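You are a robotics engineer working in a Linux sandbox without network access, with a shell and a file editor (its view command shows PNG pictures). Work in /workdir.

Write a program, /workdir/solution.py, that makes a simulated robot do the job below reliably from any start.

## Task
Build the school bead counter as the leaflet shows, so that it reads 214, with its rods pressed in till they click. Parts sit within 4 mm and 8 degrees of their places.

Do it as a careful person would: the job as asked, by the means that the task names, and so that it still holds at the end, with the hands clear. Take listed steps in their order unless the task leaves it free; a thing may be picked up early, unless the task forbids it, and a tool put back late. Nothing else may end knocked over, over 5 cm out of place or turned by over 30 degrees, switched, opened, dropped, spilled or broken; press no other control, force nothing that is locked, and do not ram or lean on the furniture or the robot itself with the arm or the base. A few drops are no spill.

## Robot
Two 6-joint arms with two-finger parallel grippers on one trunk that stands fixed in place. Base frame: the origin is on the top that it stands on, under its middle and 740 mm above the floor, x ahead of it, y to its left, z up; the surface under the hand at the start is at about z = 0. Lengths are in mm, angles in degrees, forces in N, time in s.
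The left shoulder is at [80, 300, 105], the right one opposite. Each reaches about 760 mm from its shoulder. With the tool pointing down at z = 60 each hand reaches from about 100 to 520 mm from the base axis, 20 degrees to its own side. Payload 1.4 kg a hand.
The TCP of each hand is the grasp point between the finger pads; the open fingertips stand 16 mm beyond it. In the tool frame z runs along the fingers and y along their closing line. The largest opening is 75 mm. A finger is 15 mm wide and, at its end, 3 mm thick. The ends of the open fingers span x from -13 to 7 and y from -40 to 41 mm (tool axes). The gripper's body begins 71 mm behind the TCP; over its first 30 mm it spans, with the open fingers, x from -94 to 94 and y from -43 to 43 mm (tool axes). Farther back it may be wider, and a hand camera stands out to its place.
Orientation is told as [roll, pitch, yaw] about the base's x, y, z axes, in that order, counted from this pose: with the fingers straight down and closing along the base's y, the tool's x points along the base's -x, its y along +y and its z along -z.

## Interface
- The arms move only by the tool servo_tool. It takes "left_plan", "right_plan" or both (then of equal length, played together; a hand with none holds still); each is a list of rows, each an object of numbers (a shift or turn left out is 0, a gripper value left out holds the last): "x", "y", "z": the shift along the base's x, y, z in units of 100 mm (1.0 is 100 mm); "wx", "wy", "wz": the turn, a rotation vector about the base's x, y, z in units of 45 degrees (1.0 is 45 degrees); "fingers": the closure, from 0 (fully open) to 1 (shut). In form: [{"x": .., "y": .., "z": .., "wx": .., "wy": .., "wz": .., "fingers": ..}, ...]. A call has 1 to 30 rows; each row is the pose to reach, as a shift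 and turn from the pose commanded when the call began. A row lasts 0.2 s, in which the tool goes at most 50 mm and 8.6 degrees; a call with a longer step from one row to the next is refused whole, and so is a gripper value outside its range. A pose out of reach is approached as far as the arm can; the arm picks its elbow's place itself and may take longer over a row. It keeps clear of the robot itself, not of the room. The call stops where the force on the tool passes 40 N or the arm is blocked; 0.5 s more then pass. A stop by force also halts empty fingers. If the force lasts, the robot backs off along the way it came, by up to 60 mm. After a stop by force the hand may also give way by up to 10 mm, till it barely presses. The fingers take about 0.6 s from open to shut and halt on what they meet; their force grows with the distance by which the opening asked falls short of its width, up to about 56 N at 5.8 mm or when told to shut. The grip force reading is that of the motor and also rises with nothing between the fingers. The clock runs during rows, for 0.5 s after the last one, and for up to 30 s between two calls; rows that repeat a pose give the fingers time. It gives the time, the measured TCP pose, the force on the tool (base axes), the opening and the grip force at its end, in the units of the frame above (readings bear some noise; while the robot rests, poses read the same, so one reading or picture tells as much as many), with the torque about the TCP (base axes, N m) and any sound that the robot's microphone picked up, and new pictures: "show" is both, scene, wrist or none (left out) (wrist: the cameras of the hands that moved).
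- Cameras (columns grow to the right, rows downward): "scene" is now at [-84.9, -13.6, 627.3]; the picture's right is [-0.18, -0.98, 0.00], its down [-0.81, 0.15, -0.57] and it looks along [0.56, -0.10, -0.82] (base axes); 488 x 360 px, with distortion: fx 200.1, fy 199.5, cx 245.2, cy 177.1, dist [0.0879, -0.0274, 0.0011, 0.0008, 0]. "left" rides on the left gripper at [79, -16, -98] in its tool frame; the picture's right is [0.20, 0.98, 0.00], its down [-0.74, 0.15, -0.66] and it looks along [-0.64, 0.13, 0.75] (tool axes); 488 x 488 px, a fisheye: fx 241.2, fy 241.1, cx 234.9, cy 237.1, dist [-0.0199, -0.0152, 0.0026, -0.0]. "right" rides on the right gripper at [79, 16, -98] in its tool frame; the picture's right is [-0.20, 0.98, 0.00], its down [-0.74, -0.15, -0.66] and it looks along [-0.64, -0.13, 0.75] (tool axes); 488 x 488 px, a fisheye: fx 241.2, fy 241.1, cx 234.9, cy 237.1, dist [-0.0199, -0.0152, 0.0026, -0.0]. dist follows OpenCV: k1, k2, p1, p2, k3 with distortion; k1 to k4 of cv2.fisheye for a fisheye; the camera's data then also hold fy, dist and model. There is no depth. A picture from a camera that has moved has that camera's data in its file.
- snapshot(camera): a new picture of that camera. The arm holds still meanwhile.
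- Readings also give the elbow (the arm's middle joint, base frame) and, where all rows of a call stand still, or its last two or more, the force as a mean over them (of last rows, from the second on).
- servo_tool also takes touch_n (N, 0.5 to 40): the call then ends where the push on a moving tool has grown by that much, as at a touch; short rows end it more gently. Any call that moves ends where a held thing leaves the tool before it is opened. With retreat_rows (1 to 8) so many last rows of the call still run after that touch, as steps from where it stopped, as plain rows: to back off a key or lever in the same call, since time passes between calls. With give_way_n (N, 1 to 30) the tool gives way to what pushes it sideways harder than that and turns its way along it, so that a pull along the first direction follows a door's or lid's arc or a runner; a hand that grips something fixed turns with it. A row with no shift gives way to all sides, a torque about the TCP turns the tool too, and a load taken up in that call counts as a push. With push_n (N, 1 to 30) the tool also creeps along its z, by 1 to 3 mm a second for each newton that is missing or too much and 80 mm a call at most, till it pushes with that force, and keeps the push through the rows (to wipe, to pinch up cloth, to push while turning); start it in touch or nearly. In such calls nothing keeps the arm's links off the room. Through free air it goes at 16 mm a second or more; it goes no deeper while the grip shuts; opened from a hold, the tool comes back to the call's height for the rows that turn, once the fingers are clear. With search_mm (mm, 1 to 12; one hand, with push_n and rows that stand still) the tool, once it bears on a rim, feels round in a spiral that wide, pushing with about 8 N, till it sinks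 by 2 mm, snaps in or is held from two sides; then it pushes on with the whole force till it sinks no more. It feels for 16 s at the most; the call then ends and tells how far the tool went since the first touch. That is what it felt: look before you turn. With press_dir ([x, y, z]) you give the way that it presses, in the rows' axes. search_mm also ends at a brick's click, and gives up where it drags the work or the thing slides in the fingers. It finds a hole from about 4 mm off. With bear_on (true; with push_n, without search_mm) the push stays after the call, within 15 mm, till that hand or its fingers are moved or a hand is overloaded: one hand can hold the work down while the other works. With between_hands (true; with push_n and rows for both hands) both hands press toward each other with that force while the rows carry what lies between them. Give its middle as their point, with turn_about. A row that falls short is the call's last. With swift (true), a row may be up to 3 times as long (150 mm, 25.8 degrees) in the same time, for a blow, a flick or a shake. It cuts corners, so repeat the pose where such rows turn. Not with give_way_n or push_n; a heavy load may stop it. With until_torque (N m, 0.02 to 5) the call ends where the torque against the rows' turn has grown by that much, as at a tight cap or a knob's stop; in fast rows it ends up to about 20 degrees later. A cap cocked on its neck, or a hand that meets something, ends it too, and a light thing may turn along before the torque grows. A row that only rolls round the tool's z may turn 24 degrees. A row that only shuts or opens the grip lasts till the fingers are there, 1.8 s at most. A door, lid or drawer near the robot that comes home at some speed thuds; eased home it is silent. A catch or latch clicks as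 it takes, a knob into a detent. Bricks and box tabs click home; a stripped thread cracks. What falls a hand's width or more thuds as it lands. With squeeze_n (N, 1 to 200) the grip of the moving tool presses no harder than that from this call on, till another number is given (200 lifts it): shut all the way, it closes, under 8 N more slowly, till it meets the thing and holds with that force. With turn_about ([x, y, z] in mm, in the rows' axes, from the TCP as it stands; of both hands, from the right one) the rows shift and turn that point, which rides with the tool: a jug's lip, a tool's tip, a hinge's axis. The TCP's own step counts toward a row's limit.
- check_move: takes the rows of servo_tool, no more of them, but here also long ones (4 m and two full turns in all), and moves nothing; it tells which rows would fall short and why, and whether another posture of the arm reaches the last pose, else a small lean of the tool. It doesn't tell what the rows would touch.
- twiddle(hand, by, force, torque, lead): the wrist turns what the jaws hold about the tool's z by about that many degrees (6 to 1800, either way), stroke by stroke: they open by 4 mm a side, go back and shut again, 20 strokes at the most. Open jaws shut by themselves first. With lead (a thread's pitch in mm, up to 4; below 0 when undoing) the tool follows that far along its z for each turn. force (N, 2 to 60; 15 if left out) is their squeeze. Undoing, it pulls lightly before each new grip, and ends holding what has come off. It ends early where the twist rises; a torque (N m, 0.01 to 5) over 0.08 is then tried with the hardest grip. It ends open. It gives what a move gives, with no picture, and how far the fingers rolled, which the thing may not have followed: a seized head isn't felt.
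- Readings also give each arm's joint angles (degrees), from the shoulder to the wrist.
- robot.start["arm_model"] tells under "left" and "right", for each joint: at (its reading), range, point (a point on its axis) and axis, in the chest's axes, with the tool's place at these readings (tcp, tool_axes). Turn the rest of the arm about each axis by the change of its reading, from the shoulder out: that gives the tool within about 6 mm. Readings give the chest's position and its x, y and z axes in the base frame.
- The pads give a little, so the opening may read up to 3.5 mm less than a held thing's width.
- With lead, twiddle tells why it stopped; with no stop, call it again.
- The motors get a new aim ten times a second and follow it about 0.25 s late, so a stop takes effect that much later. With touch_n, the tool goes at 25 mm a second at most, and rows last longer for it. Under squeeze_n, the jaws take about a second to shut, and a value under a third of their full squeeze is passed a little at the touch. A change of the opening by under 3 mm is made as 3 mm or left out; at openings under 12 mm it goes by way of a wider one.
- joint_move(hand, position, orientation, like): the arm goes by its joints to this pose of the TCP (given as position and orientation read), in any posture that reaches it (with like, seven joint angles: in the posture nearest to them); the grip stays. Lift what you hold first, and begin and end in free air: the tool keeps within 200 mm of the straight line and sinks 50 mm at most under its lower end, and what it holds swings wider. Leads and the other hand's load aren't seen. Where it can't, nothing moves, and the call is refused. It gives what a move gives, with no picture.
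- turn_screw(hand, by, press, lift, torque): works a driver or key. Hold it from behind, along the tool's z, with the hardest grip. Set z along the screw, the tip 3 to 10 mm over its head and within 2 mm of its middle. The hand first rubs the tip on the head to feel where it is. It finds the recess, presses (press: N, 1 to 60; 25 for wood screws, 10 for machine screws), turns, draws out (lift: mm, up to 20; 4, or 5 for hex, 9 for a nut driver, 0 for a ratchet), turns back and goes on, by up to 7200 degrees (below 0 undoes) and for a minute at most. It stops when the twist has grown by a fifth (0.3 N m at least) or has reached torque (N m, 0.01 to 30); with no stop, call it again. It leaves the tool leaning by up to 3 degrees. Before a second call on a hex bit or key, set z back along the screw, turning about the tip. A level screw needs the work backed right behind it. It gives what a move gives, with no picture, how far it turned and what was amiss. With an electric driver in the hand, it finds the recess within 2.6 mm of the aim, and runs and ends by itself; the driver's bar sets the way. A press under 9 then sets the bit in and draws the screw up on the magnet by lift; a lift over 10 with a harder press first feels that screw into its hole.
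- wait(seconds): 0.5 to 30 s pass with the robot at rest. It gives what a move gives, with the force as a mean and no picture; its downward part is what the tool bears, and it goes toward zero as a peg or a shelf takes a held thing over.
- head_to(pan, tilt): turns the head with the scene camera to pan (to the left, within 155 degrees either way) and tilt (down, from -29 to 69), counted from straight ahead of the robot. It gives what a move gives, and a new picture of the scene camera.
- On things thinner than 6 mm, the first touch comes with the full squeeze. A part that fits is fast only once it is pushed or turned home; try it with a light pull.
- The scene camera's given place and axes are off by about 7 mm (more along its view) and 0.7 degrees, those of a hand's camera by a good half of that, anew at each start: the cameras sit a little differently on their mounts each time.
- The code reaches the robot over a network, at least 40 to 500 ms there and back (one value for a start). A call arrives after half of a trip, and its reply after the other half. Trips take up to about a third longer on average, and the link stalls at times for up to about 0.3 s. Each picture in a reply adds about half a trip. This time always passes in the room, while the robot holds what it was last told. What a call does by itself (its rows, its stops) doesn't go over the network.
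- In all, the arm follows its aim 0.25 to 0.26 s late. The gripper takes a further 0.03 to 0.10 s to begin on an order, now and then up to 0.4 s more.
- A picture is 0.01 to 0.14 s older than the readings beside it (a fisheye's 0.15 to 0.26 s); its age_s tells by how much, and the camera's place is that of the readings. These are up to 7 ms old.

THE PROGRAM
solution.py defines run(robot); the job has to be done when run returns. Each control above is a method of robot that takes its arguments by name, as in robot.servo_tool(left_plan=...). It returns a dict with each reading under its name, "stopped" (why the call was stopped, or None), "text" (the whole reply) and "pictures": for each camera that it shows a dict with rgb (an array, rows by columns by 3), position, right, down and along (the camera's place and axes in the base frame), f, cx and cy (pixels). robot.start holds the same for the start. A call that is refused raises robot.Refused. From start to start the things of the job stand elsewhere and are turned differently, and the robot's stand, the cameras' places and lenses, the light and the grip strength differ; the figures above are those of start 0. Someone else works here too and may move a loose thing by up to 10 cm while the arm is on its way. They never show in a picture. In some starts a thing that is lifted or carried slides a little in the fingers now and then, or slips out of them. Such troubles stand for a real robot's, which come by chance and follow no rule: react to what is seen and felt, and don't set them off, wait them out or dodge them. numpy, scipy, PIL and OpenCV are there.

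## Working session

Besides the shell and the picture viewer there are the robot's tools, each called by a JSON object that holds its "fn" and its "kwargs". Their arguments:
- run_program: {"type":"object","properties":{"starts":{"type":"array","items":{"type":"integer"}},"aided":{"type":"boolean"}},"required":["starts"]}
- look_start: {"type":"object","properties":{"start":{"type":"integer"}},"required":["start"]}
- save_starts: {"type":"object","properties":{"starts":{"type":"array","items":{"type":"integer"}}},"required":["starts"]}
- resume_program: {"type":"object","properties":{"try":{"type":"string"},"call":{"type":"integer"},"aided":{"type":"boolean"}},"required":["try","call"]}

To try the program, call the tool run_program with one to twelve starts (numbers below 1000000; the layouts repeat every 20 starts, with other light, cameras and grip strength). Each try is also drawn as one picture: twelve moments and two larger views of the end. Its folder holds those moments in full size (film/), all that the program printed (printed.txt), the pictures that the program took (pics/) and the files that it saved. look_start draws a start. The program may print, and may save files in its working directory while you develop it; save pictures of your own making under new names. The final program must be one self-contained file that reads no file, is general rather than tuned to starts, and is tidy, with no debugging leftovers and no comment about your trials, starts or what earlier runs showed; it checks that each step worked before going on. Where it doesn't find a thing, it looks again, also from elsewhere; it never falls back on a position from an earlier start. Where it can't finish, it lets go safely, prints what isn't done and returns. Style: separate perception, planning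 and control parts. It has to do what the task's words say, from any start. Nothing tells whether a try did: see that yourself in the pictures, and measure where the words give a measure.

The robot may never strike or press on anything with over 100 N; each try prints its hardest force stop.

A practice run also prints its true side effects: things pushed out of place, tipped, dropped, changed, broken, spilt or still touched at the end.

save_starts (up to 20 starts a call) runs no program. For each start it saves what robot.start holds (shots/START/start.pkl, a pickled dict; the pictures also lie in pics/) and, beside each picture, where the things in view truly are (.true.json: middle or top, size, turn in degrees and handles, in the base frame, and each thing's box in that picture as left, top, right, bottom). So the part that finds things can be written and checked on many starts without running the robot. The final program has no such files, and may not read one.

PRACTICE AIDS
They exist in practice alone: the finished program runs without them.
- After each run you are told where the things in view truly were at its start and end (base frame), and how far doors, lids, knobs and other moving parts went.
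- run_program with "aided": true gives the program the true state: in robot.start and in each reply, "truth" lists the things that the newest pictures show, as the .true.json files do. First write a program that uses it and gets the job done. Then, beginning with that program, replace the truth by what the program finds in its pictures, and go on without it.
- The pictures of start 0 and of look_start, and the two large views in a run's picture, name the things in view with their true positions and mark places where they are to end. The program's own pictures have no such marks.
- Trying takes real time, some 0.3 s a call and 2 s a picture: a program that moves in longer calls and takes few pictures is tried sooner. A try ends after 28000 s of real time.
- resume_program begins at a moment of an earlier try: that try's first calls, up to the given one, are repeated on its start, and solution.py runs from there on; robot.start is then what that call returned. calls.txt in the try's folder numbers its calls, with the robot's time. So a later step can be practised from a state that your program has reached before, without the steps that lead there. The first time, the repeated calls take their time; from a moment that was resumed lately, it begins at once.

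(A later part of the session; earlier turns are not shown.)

View /workdir/runs/030_start200/film.png

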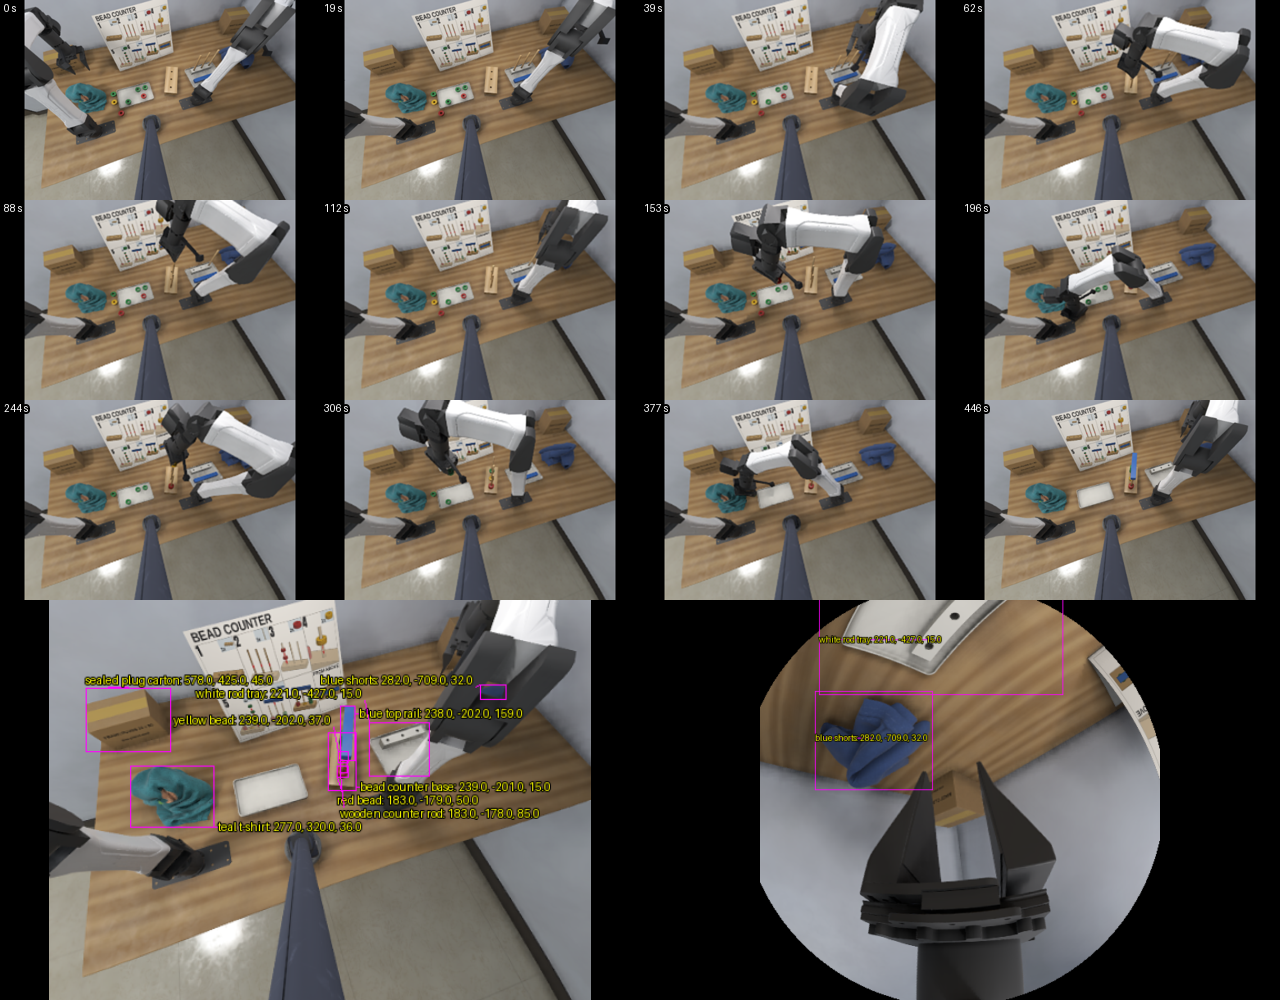

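View /workdir/runs/030_start203/film.png

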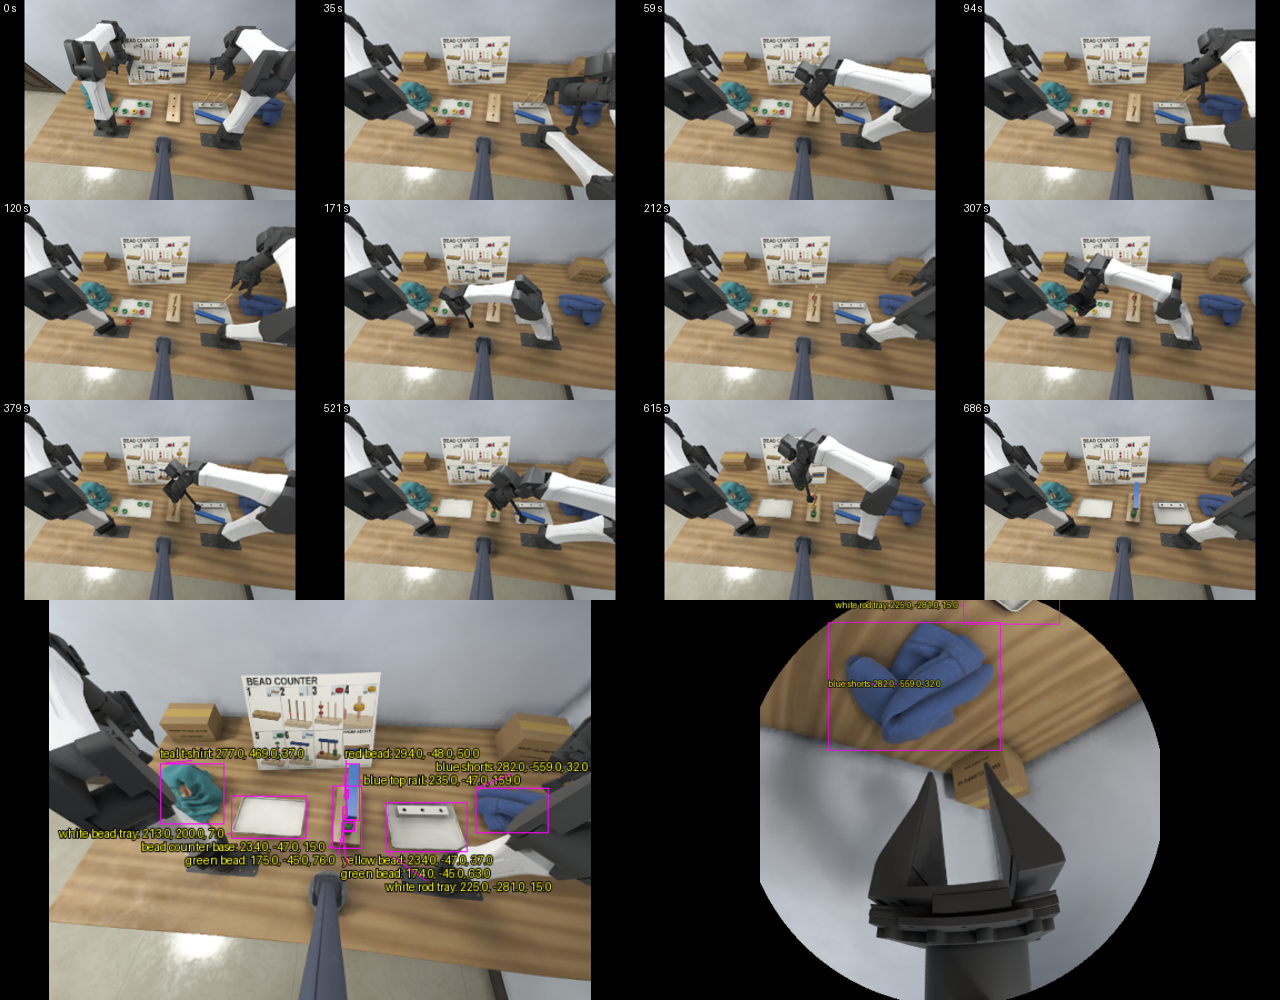

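{"fn": "run_program", "kwargs": {"starts": [212,213,214,215,216,217,218,219,220,223,226,229], "aided": false}}

```text
start 212: the program ran to its end; ended at 592 s after 410 calls; force stops 0; side effects: none; picture: runs/031_start212/film.png
truly, at the start (base frame, mm): bead counter base middle [190.0, -168.0, 15.0], turned 22.0 degrees; red bead middle [235.0, 148.0, 11.0], turned -90.0 degrees; red bead middle [235.0, 52.0, 11.0], turned -90.0 degrees; yellow bead middle [303.0, 138.0, 11.0], turned 159.0 degrees; green bead middle [301.0, 234.0, 7.0], turned -57.0 degrees; green bead middle [178.0, 122.0, 7.0], turned -177.0 degrees; green bead middle [291.0, 76.0, 11.0], turned -90.0 degrees; green bead middle [291.0, 28.0, 11.0], turned -90.0 degrees; blue top rail middle [264.0, -370.0, 13.0], turned -88.0 degrees; wooden counter rod middle [317.0, -326.0, 81.0], turned -97.0 degrees; wooden counter rod middle [310.0, -380.0, 81.0], turned -97.0 degrees; wooden counter rod middle [303.0, -435.0, 81.0], turned -97.0 degrees; teal t-shirt middle [327.0, 369.0, 37.0], its own corners (two of the hem, then the upper outer ends) [[327.0, 289.0, 2.0], [316.0, 363.0, 1.0], [421.0, 418.0, 1.0], [244.0, 315.0, 1.0]], the middle of its top edge [341.0, 453.0, 5.0], 19% lying open; white rod tray middle [271.0, -375.0, 15.0], turned -97.0 degrees; bead counter leaflet middle [578.0, -145.0, 133.0], turned -101.0 degrees; white bead tray middle [263.0, 100.0, 7.0], turned -90.0 degrees
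truly, at the end (base frame, mm): bead counter base middle [190.0, -168.0, 15.0], turned 22.0 degrees; red bead middle [135.0, -191.0, 50.0], turned -68.0 degrees; red bead middle [135.0, -191.0, 37.0], turned -68.0 degrees; yellow bead middle [190.0, -168.0, 37.0], turned 139.0 degrees; green bead middle [246.0, -146.0, 76.0], turned 25.0 degrees; green bead middle [245.0, -146.0, 63.0], turned -139.0 degrees; green bead middle [246.0, -146.0, 50.0], turned -99.0 degrees; green bead middle [246.0, -146.0, 37.0], turned -113.0 degrees; blue top rail middle [188.0, -168.0, 159.0], turned -158.0 degrees; wooden counter rod middle [245.0, -146.0, 85.0], turned -53.0 degrees; wooden counter rod middle [189.0, -168.0, 85.0], turned -39.0 degrees; wooden counter rod middle [134.0, -191.0, 85.0], turned -23.0 degrees; teal t-shirt middle [327.0, 369.0, 37.0], its own corners (two of the hem, then the upper outer ends) [[327.0, 289.0, 2.0], [316.0, 363.0, 1.0], [421.0, 418.0, 1.0], [244.0, 315.0, 1.0]], the middle of its top edge [341.0, 453.0, 5.0], 19% lying open; white rod tray middle [271.0, -375.0, 15.0], turned -97.0 degrees; blue shorts middle [332.0, -659.0, 32.0], its own corners (two of the hem, then the upper outer ends) [[296.0, -698.0, 1.0], [412.0, -672.0, 1.0], [366.0, -624.0, 4.0], [334.0, -601.0, 1.0]], the middle of its top edge [361.0, -555.0, 20.0], 23% lying open; sealed plug carton middle [628.0, 475.0, 45.0], turned -84.0 degrees
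threading a yellow bead: the yellow bead lies otherwise than planned
The bead counter is built and reads 214.

start 213: the program ran to its end; ended at 548 s after 319 calls; force stops 0; side effects: none; picture: runs/031_start213/film.png
truly, at the start (base frame, mm): bead counter base middle [285.0, -204.0, 15.0], turned 41.0 degrees; red bead middle [201.0, 182.0, 7.0], turned -5.0 degrees; red bead middle [235.0, 2.0, 11.0], turned -90.0 degrees; yellow bead middle [235.0, 50.0, 11.0], turned -90.0 degrees; green bead middle [166.0, 73.0, 7.0], turned -50.0 degrees; green bead middle [298.0, 184.0, 7.0], turned -89.0 degrees; green bead middle [291.0, 26.0, 11.0], turned -90.0 degrees; green bead middle [291.0, -22.0, 11.0], turned -90.0 degrees; blue top rail middle [234.0, -435.0, 13.0], turned -87.0 degrees; wooden counter rod middle [303.0, -376.0, 81.0], turned -87.0 degrees; wooden counter rod middle [306.0, -431.0, 81.0], turned -87.0 degrees; wooden counter rod middle [309.0, -486.0, 81.0], turned -87.0 degrees; teal t-shirt middle [327.0, 320.0, 36.0], its own corners (two of the hem, then the upper outer ends) [[327.0, 239.0, 2.0], [316.0, 313.0, 1.0], [421.0, 368.0, 1.0], [244.0, 265.0, 1.0]], the middle of its top edge [341.0, 403.0, 5.0], 19% lying open; blue shorts middle [332.0, -709.0, 32.0], its own corners (two of the hem, then the upper outer ends) [[296.0, -748.0, 1.0], [412.0, -722.0, 1.0], [366.0, -674.0, 4.0], [334.0, -651.0, 1.0]], the middle of its top edge [361.0, -605.0, 20.0], 23% lying open; white rod tray middle [266.0, -433.0, 15.0], turned -87.0 degrees; sealed plug carton middle [628.0, 425.0, 45.0], turned -84.0 degrees
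truly, at the end (base frame, mm): bead counter base middle [285.0, -204.0, 15.0], turned 41.0 degrees; red bead middle [239.0, -244.0, 50.0], turned -67.0 degrees; red bead middle [239.0, -243.0, 37.0], turned -124.0 degrees; yellow bead middle [285.0, -204.0, 37.0], turned -93.0 degrees; green bead middle [330.0, -165.0, 63.0], turned -173.0 degrees; green bead middle [330.0, -165.0, 76.0], turned -152.0 degrees; green bead middle [330.0, -164.0, 50.0], turned -93.0 degrees; green bead middle [330.0, -165.0, 37.0], turned -109.0 degrees; blue top rail middle [284.0, -206.0, 159.0], turned 40.0 degrees; wooden counter rod middle [330.0, -166.0, 85.0], turned -49.0 degrees; wooden counter rod middle [285.0, -205.0, 85.0], turned -34.0 degrees; wooden counter rod middle [239.0, -244.0, 85.0], turned -34.0 degrees; white rod tray middle [266.0, -433.0, 15.0], turned -87.0 degrees; teal t-shirt middle [327.0, 320.0, 36.0], its own corners (two of the hem, then the upper outer ends) [[327.0, 239.0, 2.0], [316.0, 313.0, 1.0], [421.0, 368.0, 1.0], [244.0, 265.0, 1.0]], the middle of its top edge [341.0, 403.0, 5.0], 19% lying open; blue shorts middle [332.0, -709.0, 32.0], its own corners (two of the hem, then the upper outer ends) [[296.0, -748.0, 1.0], [412.0, -722.0, 1.0], [366.0, -674.0, 4.0], [334.0, -651.0, 1.0]], the middle of its top edge [361.0, -605.0, 20.0], 23% lying open; sealed plug carton middle [628.0, 425.0, 45.0], turned -84.0 degrees
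The bead counter is built and reads 214.

start 214: the program ran to its end; ended at 557 s after 320 calls; force stops 0; side effects: none; picture: runs/031_start214/film.png
truly, at the start (base frame, mm): bead counter base middle [282.0, -141.0, 15.0], turned -87.0 degrees; red bead middle [235.0, 148.0, 11.0], turned -90.0 degrees; red bead middle [235.0, 52.0, 11.0], turned -90.0 degrees; yellow bead middle [178.0, 176.0, 7.0], turned 161.0 degrees; green bead middle [291.0, 172.0, 11.0], turned -90.0 degrees; green bead middle [291.0, 124.0, 11.0], turned -90.0 degrees; green bead middle [291.0, 76.0, 11.0], turned -90.0 degrees; green bead middle [291.0, 28.0, 11.0], turned -90.0 degrees; blue top rail middle [244.0, -398.0, 13.0], turned -88.0 degrees; wooden counter rod middle [314.0, -340.0, 81.0], turned -88.0 degrees; wooden counter rod middle [316.0, -395.0, 81.0], turned -88.0 degrees; wooden counter rod middle [318.0, -450.0, 81.0], turned -88.0 degrees; teal t-shirt middle [327.0, 369.0, 37.0], its own corners (two of the hem, then the upper outer ends) [[327.0, 289.0, 2.0], [316.0, 363.0, 1.0], [421.0, 418.0, 1.0], [244.0, 315.0, 1.0]], the middle of its top edge [341.0, 453.0, 5.0], 19% lying open; white rod tray middle [276.0, -397.0, 15.0], turned -88.0 degrees; bead counter leaflet middle [617.0, -149.0, 133.0], turned -88.0 degrees; white bead tray middle [263.0, 100.0, 7.0], turned -90.0 degrees
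truly, at the end (base frame, mm): bead counter base middle [282.0, -141.0, 15.0], turned -87.0 degrees; red bead middle [278.0, -81.0, 50.0], turned -18.0 degrees; red bead middle [279.0, -81.0, 37.0], turned -72.0 degrees; yellow bead middle [282.0, -141.0, 37.0], turned 104.0 degrees; green bead middle [285.0, -202.0, 76.0], turned -132.0 degrees; green bead middle [285.0, -202.0, 63.0], turned -117.0 degrees; green bead middle [286.0, -201.0, 50.0], turned -117.0 degrees; green bead middle [286.0, -201.0, 37.0], turned -117.0 degrees; blue top rail middle [282.0, -143.0, 159.0], turned 94.0 degrees; wooden counter rod middle [278.0, -82.0, 85.0], turned -27.0 degrees; wooden counter rod middle [282.0, -142.0, 85.0], turned -41.0 degrees; wooden counter rod middle [286.0, -202.0, 85.0], turned -41.0 degrees; teal t-shirt middle [327.0, 369.0, 37.0], its own corners (two of the hem, then the upper outer ends) [[327.0, 289.0, 2.0], [316.0, 363.0, 1.0], [421.0, 418.0, 1.0], [244.0, 315.0, 1.0]], the middle of its top edge [341.0, 453.0, 5.0], 19% lying open; white rod tray middle [276.0, -396.0, 15.0], turned -88.0 degrees; blue shorts middle [332.0, -659.0, 32.0], its own corners (two of the hem, then the upper outer ends) [[296.0, -698.0, 1.0], [412.0, -672.0, 1.0], [366.0, -624.0, 4.0], [334.0, -601.0, 1.0]], the middle of its top edge [361.0, -555.0, 20.0], 23% lying open; sealed plug carton middle [628.0, 475.0, 45.0], turned -84.0 degrees
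threading a red bead: the red bead lies otherwise than planned
threading a red bead: the red bead lies otherwise than planned
The bead counter is built and reads 214.

start 215: the program ran to its end; ended at 490 s after 305 calls; force stops 0; side effects: none; picture: runs/031_start215/film.png
truly, at the start (base frame, mm): bead counter base middle [240.0, -86.0, 15.0], turned 173.0 degrees; red bead middle [187.0, 226.0, 7.0], turned 143.0 degrees; red bead middle [235.0, 52.0, 11.0], turned -90.0 degrees; yellow bead middle [168.0, 98.0, 7.0], turned 140.0 degrees; green bead middle [259.0, 239.0, 7.0], turned 99.0 degrees; green bead middle [291.0, 124.0, 11.0], turned -90.0 degrees; green bead middle [291.0, 76.0, 11.0], turned -90.0 degrees; green bead middle [291.0, 28.0, 11.0], turned -90.0 degrees; blue top rail middle [237.0, -399.0, 13.0], turned -85.0 degrees; wooden counter rod middle [304.0, -338.0, 81.0], turned -85.0 degrees; wooden counter rod middle [309.0, -393.0, 81.0], turned -85.0 degrees; wooden counter rod middle [314.0, -448.0, 81.0], turned -85.0 degrees; teal t-shirt middle [327.0, 369.0, 37.0], its own corners (two of the hem, then the upper outer ends) [[327.0, 289.0, 2.0], [316.0, 363.0, 1.0], [421.0, 418.0, 1.0], [244.0, 315.0, 1.0]], the middle of its top edge [341.0, 453.0, 5.0], 19% lying open; bead counter leaflet middle [560.0, -242.0, 133.0], turned -90.0 degrees; white rod tray middle [269.0, -396.0, 15.0], turned -85.0 degrees; white bead tray middle [263.0, 100.0, 7.0], turned -90.0 degrees
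truly, at the end (base frame, mm): bead counter base middle [240.0, -86.0, 15.0], turned 173.0 degrees; red bead middle [300.0, -92.0, 50.0], turned 167.0 degrees; red bead middle [300.0, -93.0, 37.0], turned -29.0 degrees; yellow bead middle [240.0, -86.0, 37.0], turned -168.0 degrees; green bead middle [180.0, -78.0, 76.0], turned 62.0 degrees; green bead middle [180.0, -79.0, 63.0], turned -52.0 degrees; green bead middle [180.0, -79.0, 50.0], turned -67.0 degrees; green bead middle [181.0, -79.0, 37.0], turned -67.0 degrees; blue top rail middle [240.0, -86.0, 159.0], turned -7.0 degrees; wooden counter rod middle [180.0, -79.0, 85.0], turned -7.0 degrees; wooden counter rod middle [240.0, -86.0, 85.0], turned -6.0 degrees; wooden counter rod middle [300.0, -93.0, 85.0], turned -22.0 degrees; teal t-shirt middle [327.0, 369.0, 37.0], its own corners (two of the hem, then the upper outer ends) [[327.0, 289.0, 2.0], [316.0, 363.0, 1.0], [421.0, 418.0, 1.0], [244.0, 315.0, 1.0]], the middle of its top edge [341.0, 453.0, 5.0], 19% lying open; white rod tray middle [269.0, -396.0, 15.0], turned -85.0 degrees; blue shorts middle [332.0, -659.0, 32.0], its own corners (two of the hem, then the upper outer ends) [[296.0, -698.0, 1.0], [412.0, -672.0, 1.0], [366.0, -624.0, 4.0], [334.0, -601.0, 1.0]], the middle of its top edge [361.0, -555.0, 20.0], 23% lying open; bead counter leaflet middle [560.0, -242.0, 133.0], turned -90.0 degrees
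The bead counter is built and reads 214.

start 216: the program ran to its end; ended at 632 s after 422 calls; force stops 0; side effects: none; picture: runs/031_start216/film.png
truly, at the start (base frame, mm): bead counter base middle [246.0, -85.0, 15.0], turned -32.0 degrees; red bead middle [121.0, 163.0, 7.0], turned 12.0 degrees; red bead middle [185.0, 102.0, 11.0], turned -90.0 degrees; yellow bead middle [185.0, 150.0, 11.0], turned -90.0 degrees; green bead middle [151.0, 287.0, 7.0], turned -170.0 degrees; green bead middle [241.0, 174.0, 11.0], turned -90.0 degrees; green bead middle [241.0, 126.0, 11.0], turned -90.0 degrees; green bead middle [241.0, 78.0, 11.0], turned -90.0 degrees; blue top rail middle [186.0, -348.0, 13.0], turned -90.0 degrees; wooden counter rod middle [258.0, -293.0, 81.0], turned -90.0 degrees; wooden counter rod middle [258.0, -348.0, 81.0], turned -90.0 degrees; wooden counter rod middle [258.0, -403.0, 81.0], turned -90.0 degrees; bead counter leaflet middle [521.0, -187.0, 133.0], turned -78.0 degrees; teal t-shirt middle [277.0, 419.0, 37.0], its own corners (two of the hem, then the upper outer ends) [[277.0, 339.0, 2.0], [266.0, 413.0, 1.0], [371.0, 468.0, 1.0], [194.0, 365.0, 1.0]], the middle of its top edge [291.0, 503.0, 5.0], 19% lying open; white rod tray middle [218.0, -348.0, 15.0], turned -90.0 degrees; white bead tray middle [213.0, 150.0, 7.0], turned -90.0 degrees
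truly, at the end (base frame, mm): bead counter base middle [246.0, -85.0, 15.0], turned -32.0 degrees; red bead middle [195.0, -54.0, 50.0], turned -95.0 degrees; red bead middle [194.0, -54.0, 37.0], turned -106.0 degrees; yellow bead middle [247.0, -85.0, 37.0], turned -76.0 degrees; green bead middle [297.0, -116.0, 76.0], turned 128.0 degrees; green bead middle [298.0, -116.0, 63.0], turned -77.0 degrees; green bead middle [298.0, -116.0, 50.0], turned -107.0 degrees; green bead middle [298.0, -116.0, 37.0], turned -107.0 degrees; blue top rail middle [244.0, -84.0, 159.0], turned -31.0 degrees; wooden counter rod middle [194.0, -53.0, 85.0], turned -31.0 degrees; wooden counter rod middle [245.0, -84.0, 85.0], turned -32.0 degrees; wooden counter rod middle [297.0, -116.0, 85.0], turned -16.0 degrees; teal t-shirt middle [277.0, 419.0, 37.0], its own corners (two of the hem, then the upper outer ends) [[277.0, 339.0, 2.0], [266.0, 413.0, 1.0], [371.0, 468.0, 1.0], [194.0, 365.0, 1.0]], the middle of its top edge [291.0, 503.0, 5.0], 19% lying open; blue shorts middle [282.0, -609.0, 32.0], its own corners (two of the hem, then the upper outer ends) [[246.0, -648.0, 1.0], [362.0, -622.0, 1.0], [316.0, -574.0, 4.0], [284.0, -551.0, 1.0]], the middle of its top edge [311.0, -505.0, 20.0], 23% lying open; white rod tray middle [218.0, -347.0, 15.0], turned -90.0 degrees; sealed plug carton middle [578.0, 525.0, 45.0], turned -84.0 degrees
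threading a green bead: the green bead lies otherwise than planned
threading a green bead: the green bead lies otherwise than planned
The bead counter is built and reads 214.

start 217: the program ran to its end; ended at 478 s after 345 calls; force stops 0; side effects: none; picture: runs/031_start217/film.png
truly, at the start (base frame, mm): bead counter base middle [244.0, -149.0, 15.0], turned 29.0 degrees; red bead middle [235.0, 148.0, 11.0], turned -90.0 degrees; red bead middle [235.0, 52.0, 11.0], turned -90.0 degrees; yellow bead middle [235.0, 100.0, 11.0], turned -90.0 degrees; green bead middle [166.0, 131.0, 7.0], turned -166.0 degrees; green bead middle [307.0, 236.0, 7.0], turned 88.0 degrees; green bead middle [291.0, 76.0, 11.0], turned -90.0 degrees; green bead middle [291.0, 28.0, 11.0], turned -90.0 degrees; blue top rail middle [238.0, -373.0, 13.0], turned -94.0 degrees; wooden counter rod middle [313.0, -323.0, 81.0], turned -94.0 degrees; wooden counter rod middle [310.0, -378.0, 81.0], turned -94.0 degrees; wooden counter rod middle [306.0, -433.0, 81.0], turned -94.0 degrees; teal t-shirt middle [327.0, 369.0, 37.0], its own corners (two of the hem, then the upper outer ends) [[327.0, 289.0, 2.0], [316.0, 363.0, 1.0], [421.0, 418.0, 1.0], [244.0, 315.0, 1.0]], the middle of its top edge [341.0, 453.0, 5.0], 19% lying open; white rod tray middle [270.0, -375.0, 15.0], turned -94.0 degrees; bead counter leaflet middle [614.0, -143.0, 133.0], turned -91.0 degrees; white bead tray middle [263.0, 100.0, 7.0], turned -90.0 degrees
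truly, at the end (base frame, mm): bead counter base middle [244.0, -149.0, 15.0], turned 29.0 degrees; red bead middle [191.0, -178.0, 50.0], turned -101.0 degrees; red bead middle [191.0, -179.0, 37.0], turned -91.0 degrees; yellow bead middle [243.0, -150.0, 37.0], turned -76.0 degrees; green bead middle [296.0, -120.0, 63.0], turned 163.0 degrees; green bead middle [295.0, -120.0, 76.0], turned 73.0 degrees; green bead middle [296.0, -120.0, 50.0], turned -76.0 degrees; green bead middle [296.0, -120.0, 37.0], turned -91.0 degrees; blue top rail middle [241.0, -150.0, 159.0], turned 30.0 degrees; wooden counter rod middle [295.0, -120.0, 85.0], turned -46.0 degrees; wooden counter rod middle [243.0, -150.0, 85.0], turned -31.0 degrees; wooden counter rod middle [191.0, -179.0, 85.0], turned -15.0 degrees; teal t-shirt middle [327.0, 369.0, 37.0], its own corners (two of the hem, then the upper outer ends) [[327.0, 289.0, 2.0], [316.0, 363.0, 1.0], [421.0, 418.0, 1.0], [244.0, 315.0, 1.0]], the middle of its top edge [341.0, 453.0, 5.0], 19% lying open; white rod tray middle [270.0, -375.0, 15.0], turned -94.0 degrees; blue shorts middle [332.0, -659.0, 32.0], its own corners (two of the hem, then the upper outer ends) [[296.0, -698.0, 1.0], [412.0, -672.0, 1.0], [366.0, -624.0, 4.0], [334.0, -601.0, 1.0]], the middle of its top edge [361.0, -555.0, 20.0], 23% lying open; sealed plug carton middle [628.0, 475.0, 45.0], turned -84.0 degrees
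The bead counter is built and reads 214.

start 218: the program ran to its end; ended at 505 s after 357 calls; force stops 0; side effects: none; picture: runs/031_start218/film.png
truly, at the start (base frame, mm): bead counter base middle [236.0, -130.0, 15.0], turned -36.0 degrees; red bead middle [237.0, 183.0, 11.0], turned 24.0 degrees; red bead middle [235.0, 52.0, 11.0], turned -90.0 degrees; yellow bead middle [171.0, 187.0, 7.0], turned 110.0 degrees; green bead middle [291.0, 172.0, 11.0], turned -90.0 degrees; green bead middle [291.0, 124.0, 11.0], turned -90.0 degrees; green bead middle [291.0, 76.0, 11.0], turned -90.0 degrees; green bead middle [291.0, 28.0, 11.0], turned -90.0 degrees; blue top rail middle [243.0, -405.0, 13.0], turned -82.0 degrees; wooden counter rod middle [307.0, -341.0, 81.0], turned -82.0 degrees; wooden counter rod middle [314.0, -396.0, 81.0], turned -82.0 degrees; wooden counter rod middle [322.0, -450.0, 81.0], turned -82.0 degrees; teal t-shirt middle [327.0, 369.0, 37.0], its own corners (two of the hem, then the upper outer ends) [[327.0, 289.0, 2.0], [316.0, 363.0, 1.0], [421.0, 418.0, 1.0], [244.0, 315.0, 1.0]], the middle of its top edge [341.0, 453.0, 5.0], 19% lying open; white rod tray middle [275.0, -401.0, 15.0], turned -82.0 degrees; bead counter leaflet middle [560.0, -154.0, 133.0], turned -101.0 degrees; white bead tray middle [263.0, 100.0, 7.0], turned -90.0 degrees
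truly, at the end (base frame, mm): bead counter base middle [236.0, -130.0, 15.0], turned -36.0 degrees; red bead middle [187.0, -96.0, 50.0], turned -2.0 degrees; red bead middle [187.0, -95.0, 37.0], turned -66.0 degrees; yellow bead middle [235.0, -130.0, 37.0], turned 81.0 degrees; green bead middle [285.0, -165.0, 76.0], turned -127.0 degrees; green bead middle [284.0, -165.0, 63.0], turned -111.0 degrees; green bead middle [284.0, -165.0, 50.0], turned -96.0 degrees; green bead middle [285.0, -165.0, 37.0], turned -112.0 degrees; blue top rail middle [234.0, -129.0, 159.0], turned -36.0 degrees; wooden counter rod middle [186.0, -95.0, 85.0], turned -21.0 degrees; wooden counter rod middle [235.0, -130.0, 85.0], turned -21.0 degrees; wooden counter rod middle [284.0, -165.0, 85.0], turned -21.0 degrees; teal t-shirt middle [327.0, 369.0, 37.0], its own corners (two of the hem, then the upper outer ends) [[327.0, 289.0, 2.0], [316.0, 363.0, 1.0], [421.0, 418.0, 1.0], [244.0, 315.0, 1.0]], the middle of its top edge [341.0, 453.0, 5.0], 19% lying open; white rod tray middle [275.0, -401.0, 15.0], turned -82.0 degrees; blue shorts middle [332.0, -659.0, 32.0], its own corners (two of the hem, then the upper outer ends) [[296.0, -698.0, 1.0], [412.0, -672.0, 1.0], [366.0, -624.0, 4.0], [334.0, -601.0, 1.0]], the middle of its top edge [361.0, -555.0, 20.0], 23% lying open; sealed plug carton middle [628.0, 475.0, 45.0], turned -84.0 degrees
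pressing in a rod: the rod tray isn't where it was
threading a yellow bead: the yellow bead lies otherwise than planned
The bead counter is built and reads 214.

start 219: the program ran to its end; ended at 610 s after 386 calls; force stops 0; side effects: none; picture: runs/031_start219/film.png
truly, at the start (base frame, mm): bead counter base middle [190.0, -97.0, 15.0], turned -136.0 degrees; red bead middle [120.0, 193.0, 7.0], turned 124.0 degrees; red bead middle [185.0, 102.0, 11.0], turned -90.0 degrees; yellow bead middle [185.0, 150.0, 11.0], turned -90.0 degrees; green bead middle [243.0, 235.0, 11.0], turned -177.0 degrees; green bead middle [168.0, 283.0, 7.0], turned 100.0 degrees; green bead middle [241.0, 126.0, 11.0], turned -90.0 degrees; green bead middle [241.0, 78.0, 11.0], turned -90.0 degrees; blue top rail middle [191.0, -340.0, 13.0], turned -90.0 degrees; wooden counter rod middle [263.0, -285.0, 81.0], turned -90.0 degrees; wooden counter rod middle [263.0, -340.0, 81.0], turned -90.0 degrees; wooden counter rod middle [263.0, -395.0, 81.0], turned -90.0 degrees; teal t-shirt middle [277.0, 419.0, 37.0], its own corners (two of the hem, then the upper outer ends) [[277.0, 339.0, 2.0], [266.0, 413.0, 1.0], [371.0, 468.0, 1.0], [194.0, 365.0, 1.0]], the middle of its top edge [291.0, 503.0, 5.0], 19% lying open; white rod tray middle [223.0, -340.0, 15.0], turned -90.0 degrees; white bead tray middle [213.0, 150.0, 7.0], turned -90.0 degrees; bead counter leaflet middle [553.0, -82.0, 133.0], turned -90.0 degrees
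truly, at the end (base frame, mm): bead counter base middle [190.0, -97.0, 15.0], turned -136.0 degrees; red bead middle [233.0, -55.0, 50.0], turned 47.0 degrees; yellow bead middle [190.0, -96.0, 37.0], turned -177.0 degrees; green bead middle [147.0, -140.0, 76.0], turned 46.0 degrees; blue top rail middle [189.0, -98.0, 159.0], turned 46.0 degrees; wooden counter rod middle [232.0, -55.0, 85.0], turned -31.0 degrees; wooden counter rod middle [190.0, -97.0, 85.0], turned -16.0 degrees; wooden counter rod middle [147.0, -140.0, 85.0], turned -1.0 degrees; teal t-shirt middle [277.0, 419.0, 37.0], its own corners (two of the hem, then the upper outer ends) [[277.0, 339.0, 2.0], [266.0, 413.0, 1.0], [371.0, 468.0, 1.0], [195.0, 365.0, 1.0]], the middle of its top edge [291.0, 503.0, 5.0], 19% lying open; blue shorts middle [282.0, -609.0, 32.0], its own corners (two of the hem, then the upper outer ends) [[246.0, -648.0, 1.0], [362.0, -622.0, 1.0], [316.0, -574.0, 4.0], [284.0, -551.0, 1.0]], the middle of its top edge [311.0, -505.0, 20.0], 23% lying open; white rod tray middle [223.0, -340.0, 15.0], turned -90.0 degrees; sealed plug carton middle [578.0, 525.0, 45.0], turned -84.0 degrees; white bead tray middle [213.0, 150.0, 7.0], turned -90.0 degrees; sealed clamp carton middle [568.0, -725.0, 55.0], turned -99.0 degrees
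threading a yellow bead: the yellow bead lies otherwise than planned
threading a yellow bead: the yellow bead lies otherwise than planned
The bead counter is built and reads 214.

start 220: the program ran to its end; ended at 505 s after 295 calls; force stops 0; side effects: none; picture: runs/031_start220/film.png
truly, at the start (base frame, mm): bead counter base middle [239.0, -201.0, 15.0], turned -23.0 degrees; red bead middle [119.0, 154.0, 7.0], turned -70.0 degrees; red bead middle [185.0, 2.0, 11.0], turned -90.0 degrees; yellow bead middle [200.0, 182.0, 7.0], turned 8.0 degrees; green bead middle [257.0, 179.0, 7.0], turned -72.0 degrees; green bead middle [176.0, 101.0, 11.0], turned 90.0 degrees; green bead middle [241.0, 26.0, 11.0], turned -90.0 degrees; green bead middle [241.0, -22.0, 11.0], turned -90.0 degrees; blue top rail middle [188.0, -428.0, 13.0], turned -88.0 degrees; wooden counter rod middle [258.0, -370.0, 81.0], turned -88.0 degrees; wooden counter rod middle [260.0, -425.0, 81.0], turned -88.0 degrees; wooden counter rod middle [262.0, -480.0, 81.0], turned -88.0 degrees; blue shorts middle [282.0, -709.0, 32.0], its own corners (two of the hem, then the upper outer ends) [[246.0, -748.0, 1.0], [362.0, -722.0, 1.0], [316.0, -674.0, 4.0], [284.0, -651.0, 1.0]], the middle of its top edge [311.0, -605.0, 20.0], 23% lying open; teal t-shirt middle [277.0, 320.0, 36.0], its own corners (two of the hem, then the upper outer ends) [[277.0, 239.0, 2.0], [266.0, 313.0, 1.0], [371.0, 368.0, 1.0], [194.0, 265.0, 1.0]], the middle of its top edge [291.0, 403.0, 5.0], 19% lying open; white rod tray middle [220.0, -427.0, 15.0], turned -88.0 degrees; sealed plug carton middle [578.0, 425.0, 45.0], turned -84.0 degrees
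truly, at the end (base frame, mm): bead counter base middle [239.0, -201.0, 15.0], turned -23.0 degrees; red bead middle [183.0, -178.0, 50.0], turned 179.0 degrees; red bead middle [183.0, -178.0, 37.0], turned -98.0 degrees; yellow bead middle [239.0, -202.0, 37.0], turned -61.0 degrees; green bead middle [294.0, -224.0, 76.0], turned -140.0 degrees; green bead middle [294.0, -224.0, 63.0], turned 113.0 degrees; green bead middle [294.0, -224.0, 50.0], turned -97.0 degrees; green bead middle [294.0, -225.0, 37.0], turned -112.0 degrees; blue top rail middle [239.0, -202.0, 159.0], turned -22.0 degrees; wooden counter rod middle [183.0, -179.0, 85.0], turned -23.0 degrees; wooden counter rod middle [239.0, -202.0, 85.0], turned -38.0 degrees; wooden counter rod middle [294.0, -225.0, 85.0], turned -23.0 degrees; white rod tray middle [221.0, -427.0, 15.0], turned -88.0 degrees; teal t-shirt middle [277.0, 320.0, 36.0], its own corners (two of the hem, then the upper outer ends) [[277.0, 239.0, 2.0], [266.0, 313.0, 1.0], [371.0, 368.0, 1.0], [194.0, 265.0, 1.0]], the middle of its top edge [291.0, 403.0, 5.0], 19% lying open; blue shorts middle [282.0, -709.0, 32.0], its own corners (two of the hem, then the upper outer ends) [[246.0, -748.0, 1.0], [362.0, -722.0, 1.0], [316.0, -674.0, 4.0], [284.0, -651.0, 1.0]], the middle of its top edge [311.0, -605.0, 20.0], 23% lying open; sealed plug carton middle [578.0, 425.0, 45.0], turned -84.0 degrees
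The bead counter is built and reads 214.

start 223: the program ran to its end; ended at 605 s after 436 calls; force stops 0; side effects: none; picture: runs/031_start223/film.png
truly, at the start (base frame, mm): bead counter base middle [234.0, -47.0, 15.0], turned 178.0 degrees; red bead middle [117.0, 221.0, 7.0], turned 39.0 degrees; red bead middle [185.0, 152.0, 11.0], turned -90.0 degrees; yellow bead middle [185.0, 200.0, 11.0], turned -90.0 degrees; green bead middle [194.0, 332.0, 7.0], turned 145.0 degrees; green bead middle [183.0, 261.0, 11.0], turned -167.0 degrees; green bead middle [241.0, 176.0, 11.0], turned -90.0 degrees; green bead middle [241.0, 128.0, 11.0], turned -90.0 degrees; blue top rail middle [196.0, -266.0, 13.0], turned 73.0 degrees; wooden counter rod middle [262.0, -226.0, 81.0], turned -86.0 degrees; wooden counter rod middle [266.0, -281.0, 81.0], turned -86.0 degrees; wooden counter rod middle [270.0, -335.0, 81.0], turned -85.0 degrees; white rod tray middle [226.0, -284.0, 15.0], turned -86.0 degrees; teal t-shirt middle [277.0, 469.0, 37.0], its own corners (two of the hem, then the upper outer ends) [[277.0, 389.0, 2.0], [266.0, 463.0, 1.0], [371.0, 518.0, 1.0], [194.0, 415.0, 1.0]], the middle of its top edge [291.0, 553.0, 5.0], 19% lying open; bead counter leaflet middle [519.0, 90.0, 133.0], turned -83.0 degrees; white bead tray middle [213.0, 200.0, 7.0], turned -90.0 degrees
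truly, at the end (base frame, mm): bead counter base middle [234.0, -47.0, 15.0], turned 178.0 degrees; red bead middle [294.0, -50.0, 50.0], turned -77.0 degrees; red bead middle [294.0, -49.0, 37.0], turned -92.0 degrees; yellow bead middle [234.0, -48.0, 37.0], turned -62.0 degrees; green bead middle [174.0, -45.0, 76.0], turned -23.0 degrees; green bead middle [173.0, -45.0, 63.0], turned 101.0 degrees; green bead middle [174.0, -45.0, 50.0], turned -62.0 degrees; green bead middle [174.0, -45.0, 37.0], turned -81.0 degrees; blue top rail middle [234.0, -48.0, 159.0], turned 177.0 degrees; wooden counter rod middle [174.0, -44.0, 85.0], turned -47.0 degrees; teal t-shirt middle [277.0, 469.0, 37.0], its own corners (two of the hem, then the upper outer ends) [[277.0, 389.0, 2.0], [266.0, 463.0, 1.0], [371.0, 518.0, 1.0], [194.0, 415.0, 1.0]], the middle of its top edge [291.0, 553.0, 5.0], 19% lying open; blue shorts middle [282.0, -559.0, 32.0], its own corners (two of the hem, then the upper outer ends) [[246.0, -598.0, 1.0], [362.0, -572.0, 1.0], [316.0, -524.0, 4.0], [284.0, -501.0, 1.0]], the middle of its top edge [311.0, -455.0, 20.0], 23% lying open; white rod tray middle [226.0, -283.0, 15.0], turned -86.0 degrees; white bead tray middle [213.0, 200.0, 7.0], turned -90.0 degrees; sealed plug carton middle [578.0, 575.0, 45.0], turned -84.0 degrees; sealed clamp carton middle [568.0, -675.0, 55.0], turned -99.0 degrees
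setting the rail on: the rail isn't where it was
The bead counter is built and reads 214.

start 226: the program ran to its end; ended at 631 s after 386 calls; force stops 0; side effects: none; picture: runs/031_start226/film.png
truly, at the start (base frame, mm): bead counter base middle [231.0, -130.0, 15.0], turned 103.0 degrees; red bead middle [185.0, 148.0, 11.0], turned -90.0 degrees; red bead middle [185.0, 52.0, 11.0], turned -90.0 degrees; yellow bead middle [129.0, 237.0, 7.0], turned -131.0 degrees; green bead middle [241.0, 172.0, 11.0], turned -90.0 degrees; green bead middle [241.0, 124.0, 11.0], turned -90.0 degrees; green bead middle [241.0, 76.0, 11.0], turned -90.0 degrees; green bead middle [241.0, 28.0, 11.0], turned -90.0 degrees; blue top rail middle [188.0, -369.0, 13.0], turned -102.0 degrees; wooden counter rod middle [269.0, -330.0, 81.0], turned -102.0 degrees; wooden counter rod middle [258.0, -384.0, 81.0], turned -102.0 degrees; wooden counter rod middle [246.0, -437.0, 81.0], turned -102.0 degrees; teal t-shirt middle [277.0, 369.0, 37.0], its own corners (two of the hem, then the upper outer ends) [[277.0, 289.0, 2.0], [266.0, 363.0, 1.0], [371.0, 418.0, 1.0], [194.0, 315.0, 1.0]], the middle of its top edge [291.0, 453.0, 5.0], 19% lying open; white rod tray middle [219.0, -375.0, 15.0], turned -102.0 degrees; blue shorts middle [282.0, -659.0, 32.0], its own corners (two of the hem, then the upper outer ends) [[246.0, -698.0, 1.0], [362.0, -672.0, 1.0], [316.0, -624.0, 4.0], [284.0, -601.0, 1.0]], the middle of its top edge [311.0, -555.0, 20.0], 23% lying open; sealed plug carton middle [578.0, 475.0, 45.0], turned -84.0 degrees
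truly, at the end (base frame, mm): bead counter base middle [231.0, -130.0, 15.0], turned 103.0 degrees; red bead middle [244.0, -189.0, 50.0], turned -92.0 degrees; red bead middle [244.0, -188.0, 37.0], turned 147.0 degrees; yellow bead middle [230.0, -130.0, 37.0], turned 163.0 degrees; green bead middle [218.0, -71.0, 76.0], turned -78.0 degrees; green bead middle [218.0, -71.0, 63.0], turned -77.0 degrees; green bead middle [218.0, -71.0, 50.0], turned -77.0 degrees; green bead middle [218.0, -71.0, 37.0], turned -77.0 degrees; blue top rail middle [232.0, -132.0, 159.0], turned 103.0 degrees; wooden counter rod middle [218.0, -72.0, 85.0], turned -32.0 degrees; wooden counter rod middle [231.0, -131.0, 85.0], turned -32.0 degrees; wooden counter rod middle [244.0, -190.0, 85.0], turned -32.0 degrees; teal t-shirt middle [277.0, 369.0, 37.0], its own corners (two of the hem, then the upper outer ends) [[277.0, 289.0, 2.0], [266.0, 363.0, 1.0], [371.0, 418.0, 1.0], [194.0, 315.0, 1.0]], the middle of its top edge [291.0, 453.0, 5.0], 19% lying open; white rod tray middle [219.0, -375.0, 15.0], turned -102.0 degrees; blue shorts middle [282.0, -659.0, 32.0], its own corners (two of the hem, then the upper outer ends) [[246.0, -698.0, 1.0], [362.0, -672.0, 1.0], [316.0, -624.0, 4.0], [284.0, -601.0, 1.0]], the middle of its top edge [311.0, -555.0, 20.0], 23% lying open; sealed plug carton middle [578.0, 475.0, 45.0], turned -84.0 degrees
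setting the rail on: the rail doesn't sit on all three rods
The bead counter is built and reads 214.

start 229: the program ran to its end; ended at 606 s after 510 calls; force stops 0; side effects: none; picture: runs/031_start229/film.png
truly, at the start (base frame, mm): bead counter base middle [242.0, -103.0, 15.0], turned -36.0 degrees; red bead middle [120.0, 227.0, 7.0], turned 55.0 degrees; red bead middle [185.0, 102.0, 11.0], turned -90.0 degrees; yellow bead middle [185.0, 150.0, 11.0], turned -90.0 degrees; green bead middle [241.0, 222.0, 11.0], turned -90.0 degrees; green bead middle [248.0, 277.0, 7.0], turned 137.0 degrees; green bead middle [241.0, 126.0, 11.0], turned -90.0 degrees; green bead middle [241.0, 78.0, 11.0], turned -90.0 degrees; blue top rail middle [207.0, -334.0, 13.0], turned -77.0 degrees; wooden counter rod middle [263.0, -285.0, 81.0], turned -90.0 degrees; wooden counter rod middle [263.0, -340.0, 81.0], turned -90.0 degrees; wooden counter rod middle [263.0, -395.0, 81.0], turned -90.0 degrees; teal t-shirt middle [277.0, 419.0, 37.0], its own corners (two of the hem, then the upper outer ends) [[277.0, 339.0, 2.0], [266.0, 413.0, 1.0], [371.0, 468.0, 1.0], [194.0, 365.0, 1.0]], the middle of its top edge [291.0, 503.0, 5.0], 19% lying open; white rod tray middle [223.0, -340.0, 15.0], turned -90.0 degrees; bead counter leaflet middle [540.0, -88.0, 133.0], turned -88.0 degrees; white bead tray middle [213.0, 150.0, 7.0], turned -90.0 degrees
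truly, at the end (base frame, mm): bead counter base middle [242.0, -103.0, 15.0], turned -36.0 degrees; red bead middle [193.0, -67.0, 50.0], turned -23.0 degrees; red bead middle [193.0, -67.0, 37.0], turned -111.0 degrees; yellow bead middle [241.0, -103.0, 37.0], turned -81.0 degrees; green bead middle [291.0, -137.0, 63.0], turned -112.0 degrees; green bead middle [291.0, -137.0, 76.0], turned 83.0 degrees; green bead middle [291.0, -137.0, 50.0], turned -82.0 degrees; green bead middle [291.0, -137.0, 37.0], turned -97.0 degrees; blue top rail middle [241.0, -101.0, 159.0], turned -36.0 degrees; wooden counter rod middle [193.0, -66.0, 85.0], turned -36.0 degrees; wooden counter rod middle [242.0, -102.0, 85.0], turned -21.0 degrees; wooden counter rod middle [290.0, -137.0, 85.0], turned -20.0 degrees; teal t-shirt middle [277.0, 419.0, 37.0], its own corners (two of the hem, then the upper outer ends) [[277.0, 339.0, 2.0], [266.0, 413.0, 1.0], [371.0, 468.0, 1.0], [194.0, 365.0, 1.0]], the middle of its top edge [291.0, 503.0, 5.0], 19% lying open; blue shorts middle [282.0, -609.0, 32.0], its own corners (two of the hem, then the upper outer ends) [[246.0, -648.0, 1.0], [362.0, -622.0, 1.0], [316.0, -574.0, 4.0], [284.0, -551.0, 1.0]], the middle of its top edge [311.0, -505.0, 20.0], 23% lying open; white rod tray middle [224.0, -340.0, 15.0], turned -90.0 degrees; sealed plug carton middle [578.0, 525.0, 45.0], turned -84.0 degrees
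The bead counter is built and reads 214.
```

```bash
cd /workdir && head -5 runs/031_start229/calls.txt && ls runs/031_start229 && for d in runs/03[01]_start*; do echo "$(basename $d) thud=$(grep -ci thud $d/calls.txt) stop=$(grep -ciE 'stopp|refus|blocked' $d/calls.txt) click=$(grep -ciE 'snap(s|ped| )|click' $d/calls.txt) prints=$(wc -l < $d/printed.txt)"; done; ls runs/031_start219/pics | tail -6; ls runs/031_start226/pics | tail -4
```

```text
1 5.6 s servo_tool
2 7.4 s servo_tool
3 11.0 s servo_tool
4 11.1 s snapshot
5 17.0 s servo_tool
calls.txt
film
film.png
pics
printed.txt
solution.py
030_start200 thud=0 stop=0 click=72 prints=1
030_start201 thud=0 stop=0 click=77 prints=1
030_start202 thud=0 stop=0 click=84 prints=2
030_start203 thud=0 stop=0 click=79 prints=1
030_start204 thud=0 stop=0 click=71 prints=1
030_start205 thud=0 stop=0 click=73 prints=1
030_start206 thud=0 stop=0 click=75 prints=1
030_start207 thud=0 stop=0 click=86 prints=1
030_start208 thud=0 stop=0 click=74 prints=1
030_start209 thud=0 stop=0 click=75 prints=1
030_start210 thud=0 stop=0 click=72 prints=1
030_start211 thud=0 stop=0 click=72 prints=1
031_start212 thud=0 stop=0 click=82 prints=2
031_start213 thud=0 stop=0 click=74 prints=1
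031_start214 thud=0 stop=0 click=73 prints=3
031_start215 thud=0 stop=0 click=71 prints=1
031_start216 thud=0 stop=0 click=78 prints=3
031_start217 thud=0 stop=0 click=74 prints=1
031_start218 thud=0 stop=0 click=76 prints=3
031_start219 thud=0 stop=0 click=76 prints=3
031_start220 thud=0 stop=0 click=72 prints=1
031_start223 thud=0 stop=0 click=78 prints=2
031_start226 thud=0 stop=0 click=87 prints=2
031_start229 thud=0 stop=0 click=81 prints=1
419_right.json
419_right.png
421_right.json
421_right.png
429_right.json
429_right.png
415_left.json
415_left.png
429_left.json
429_left.png
```

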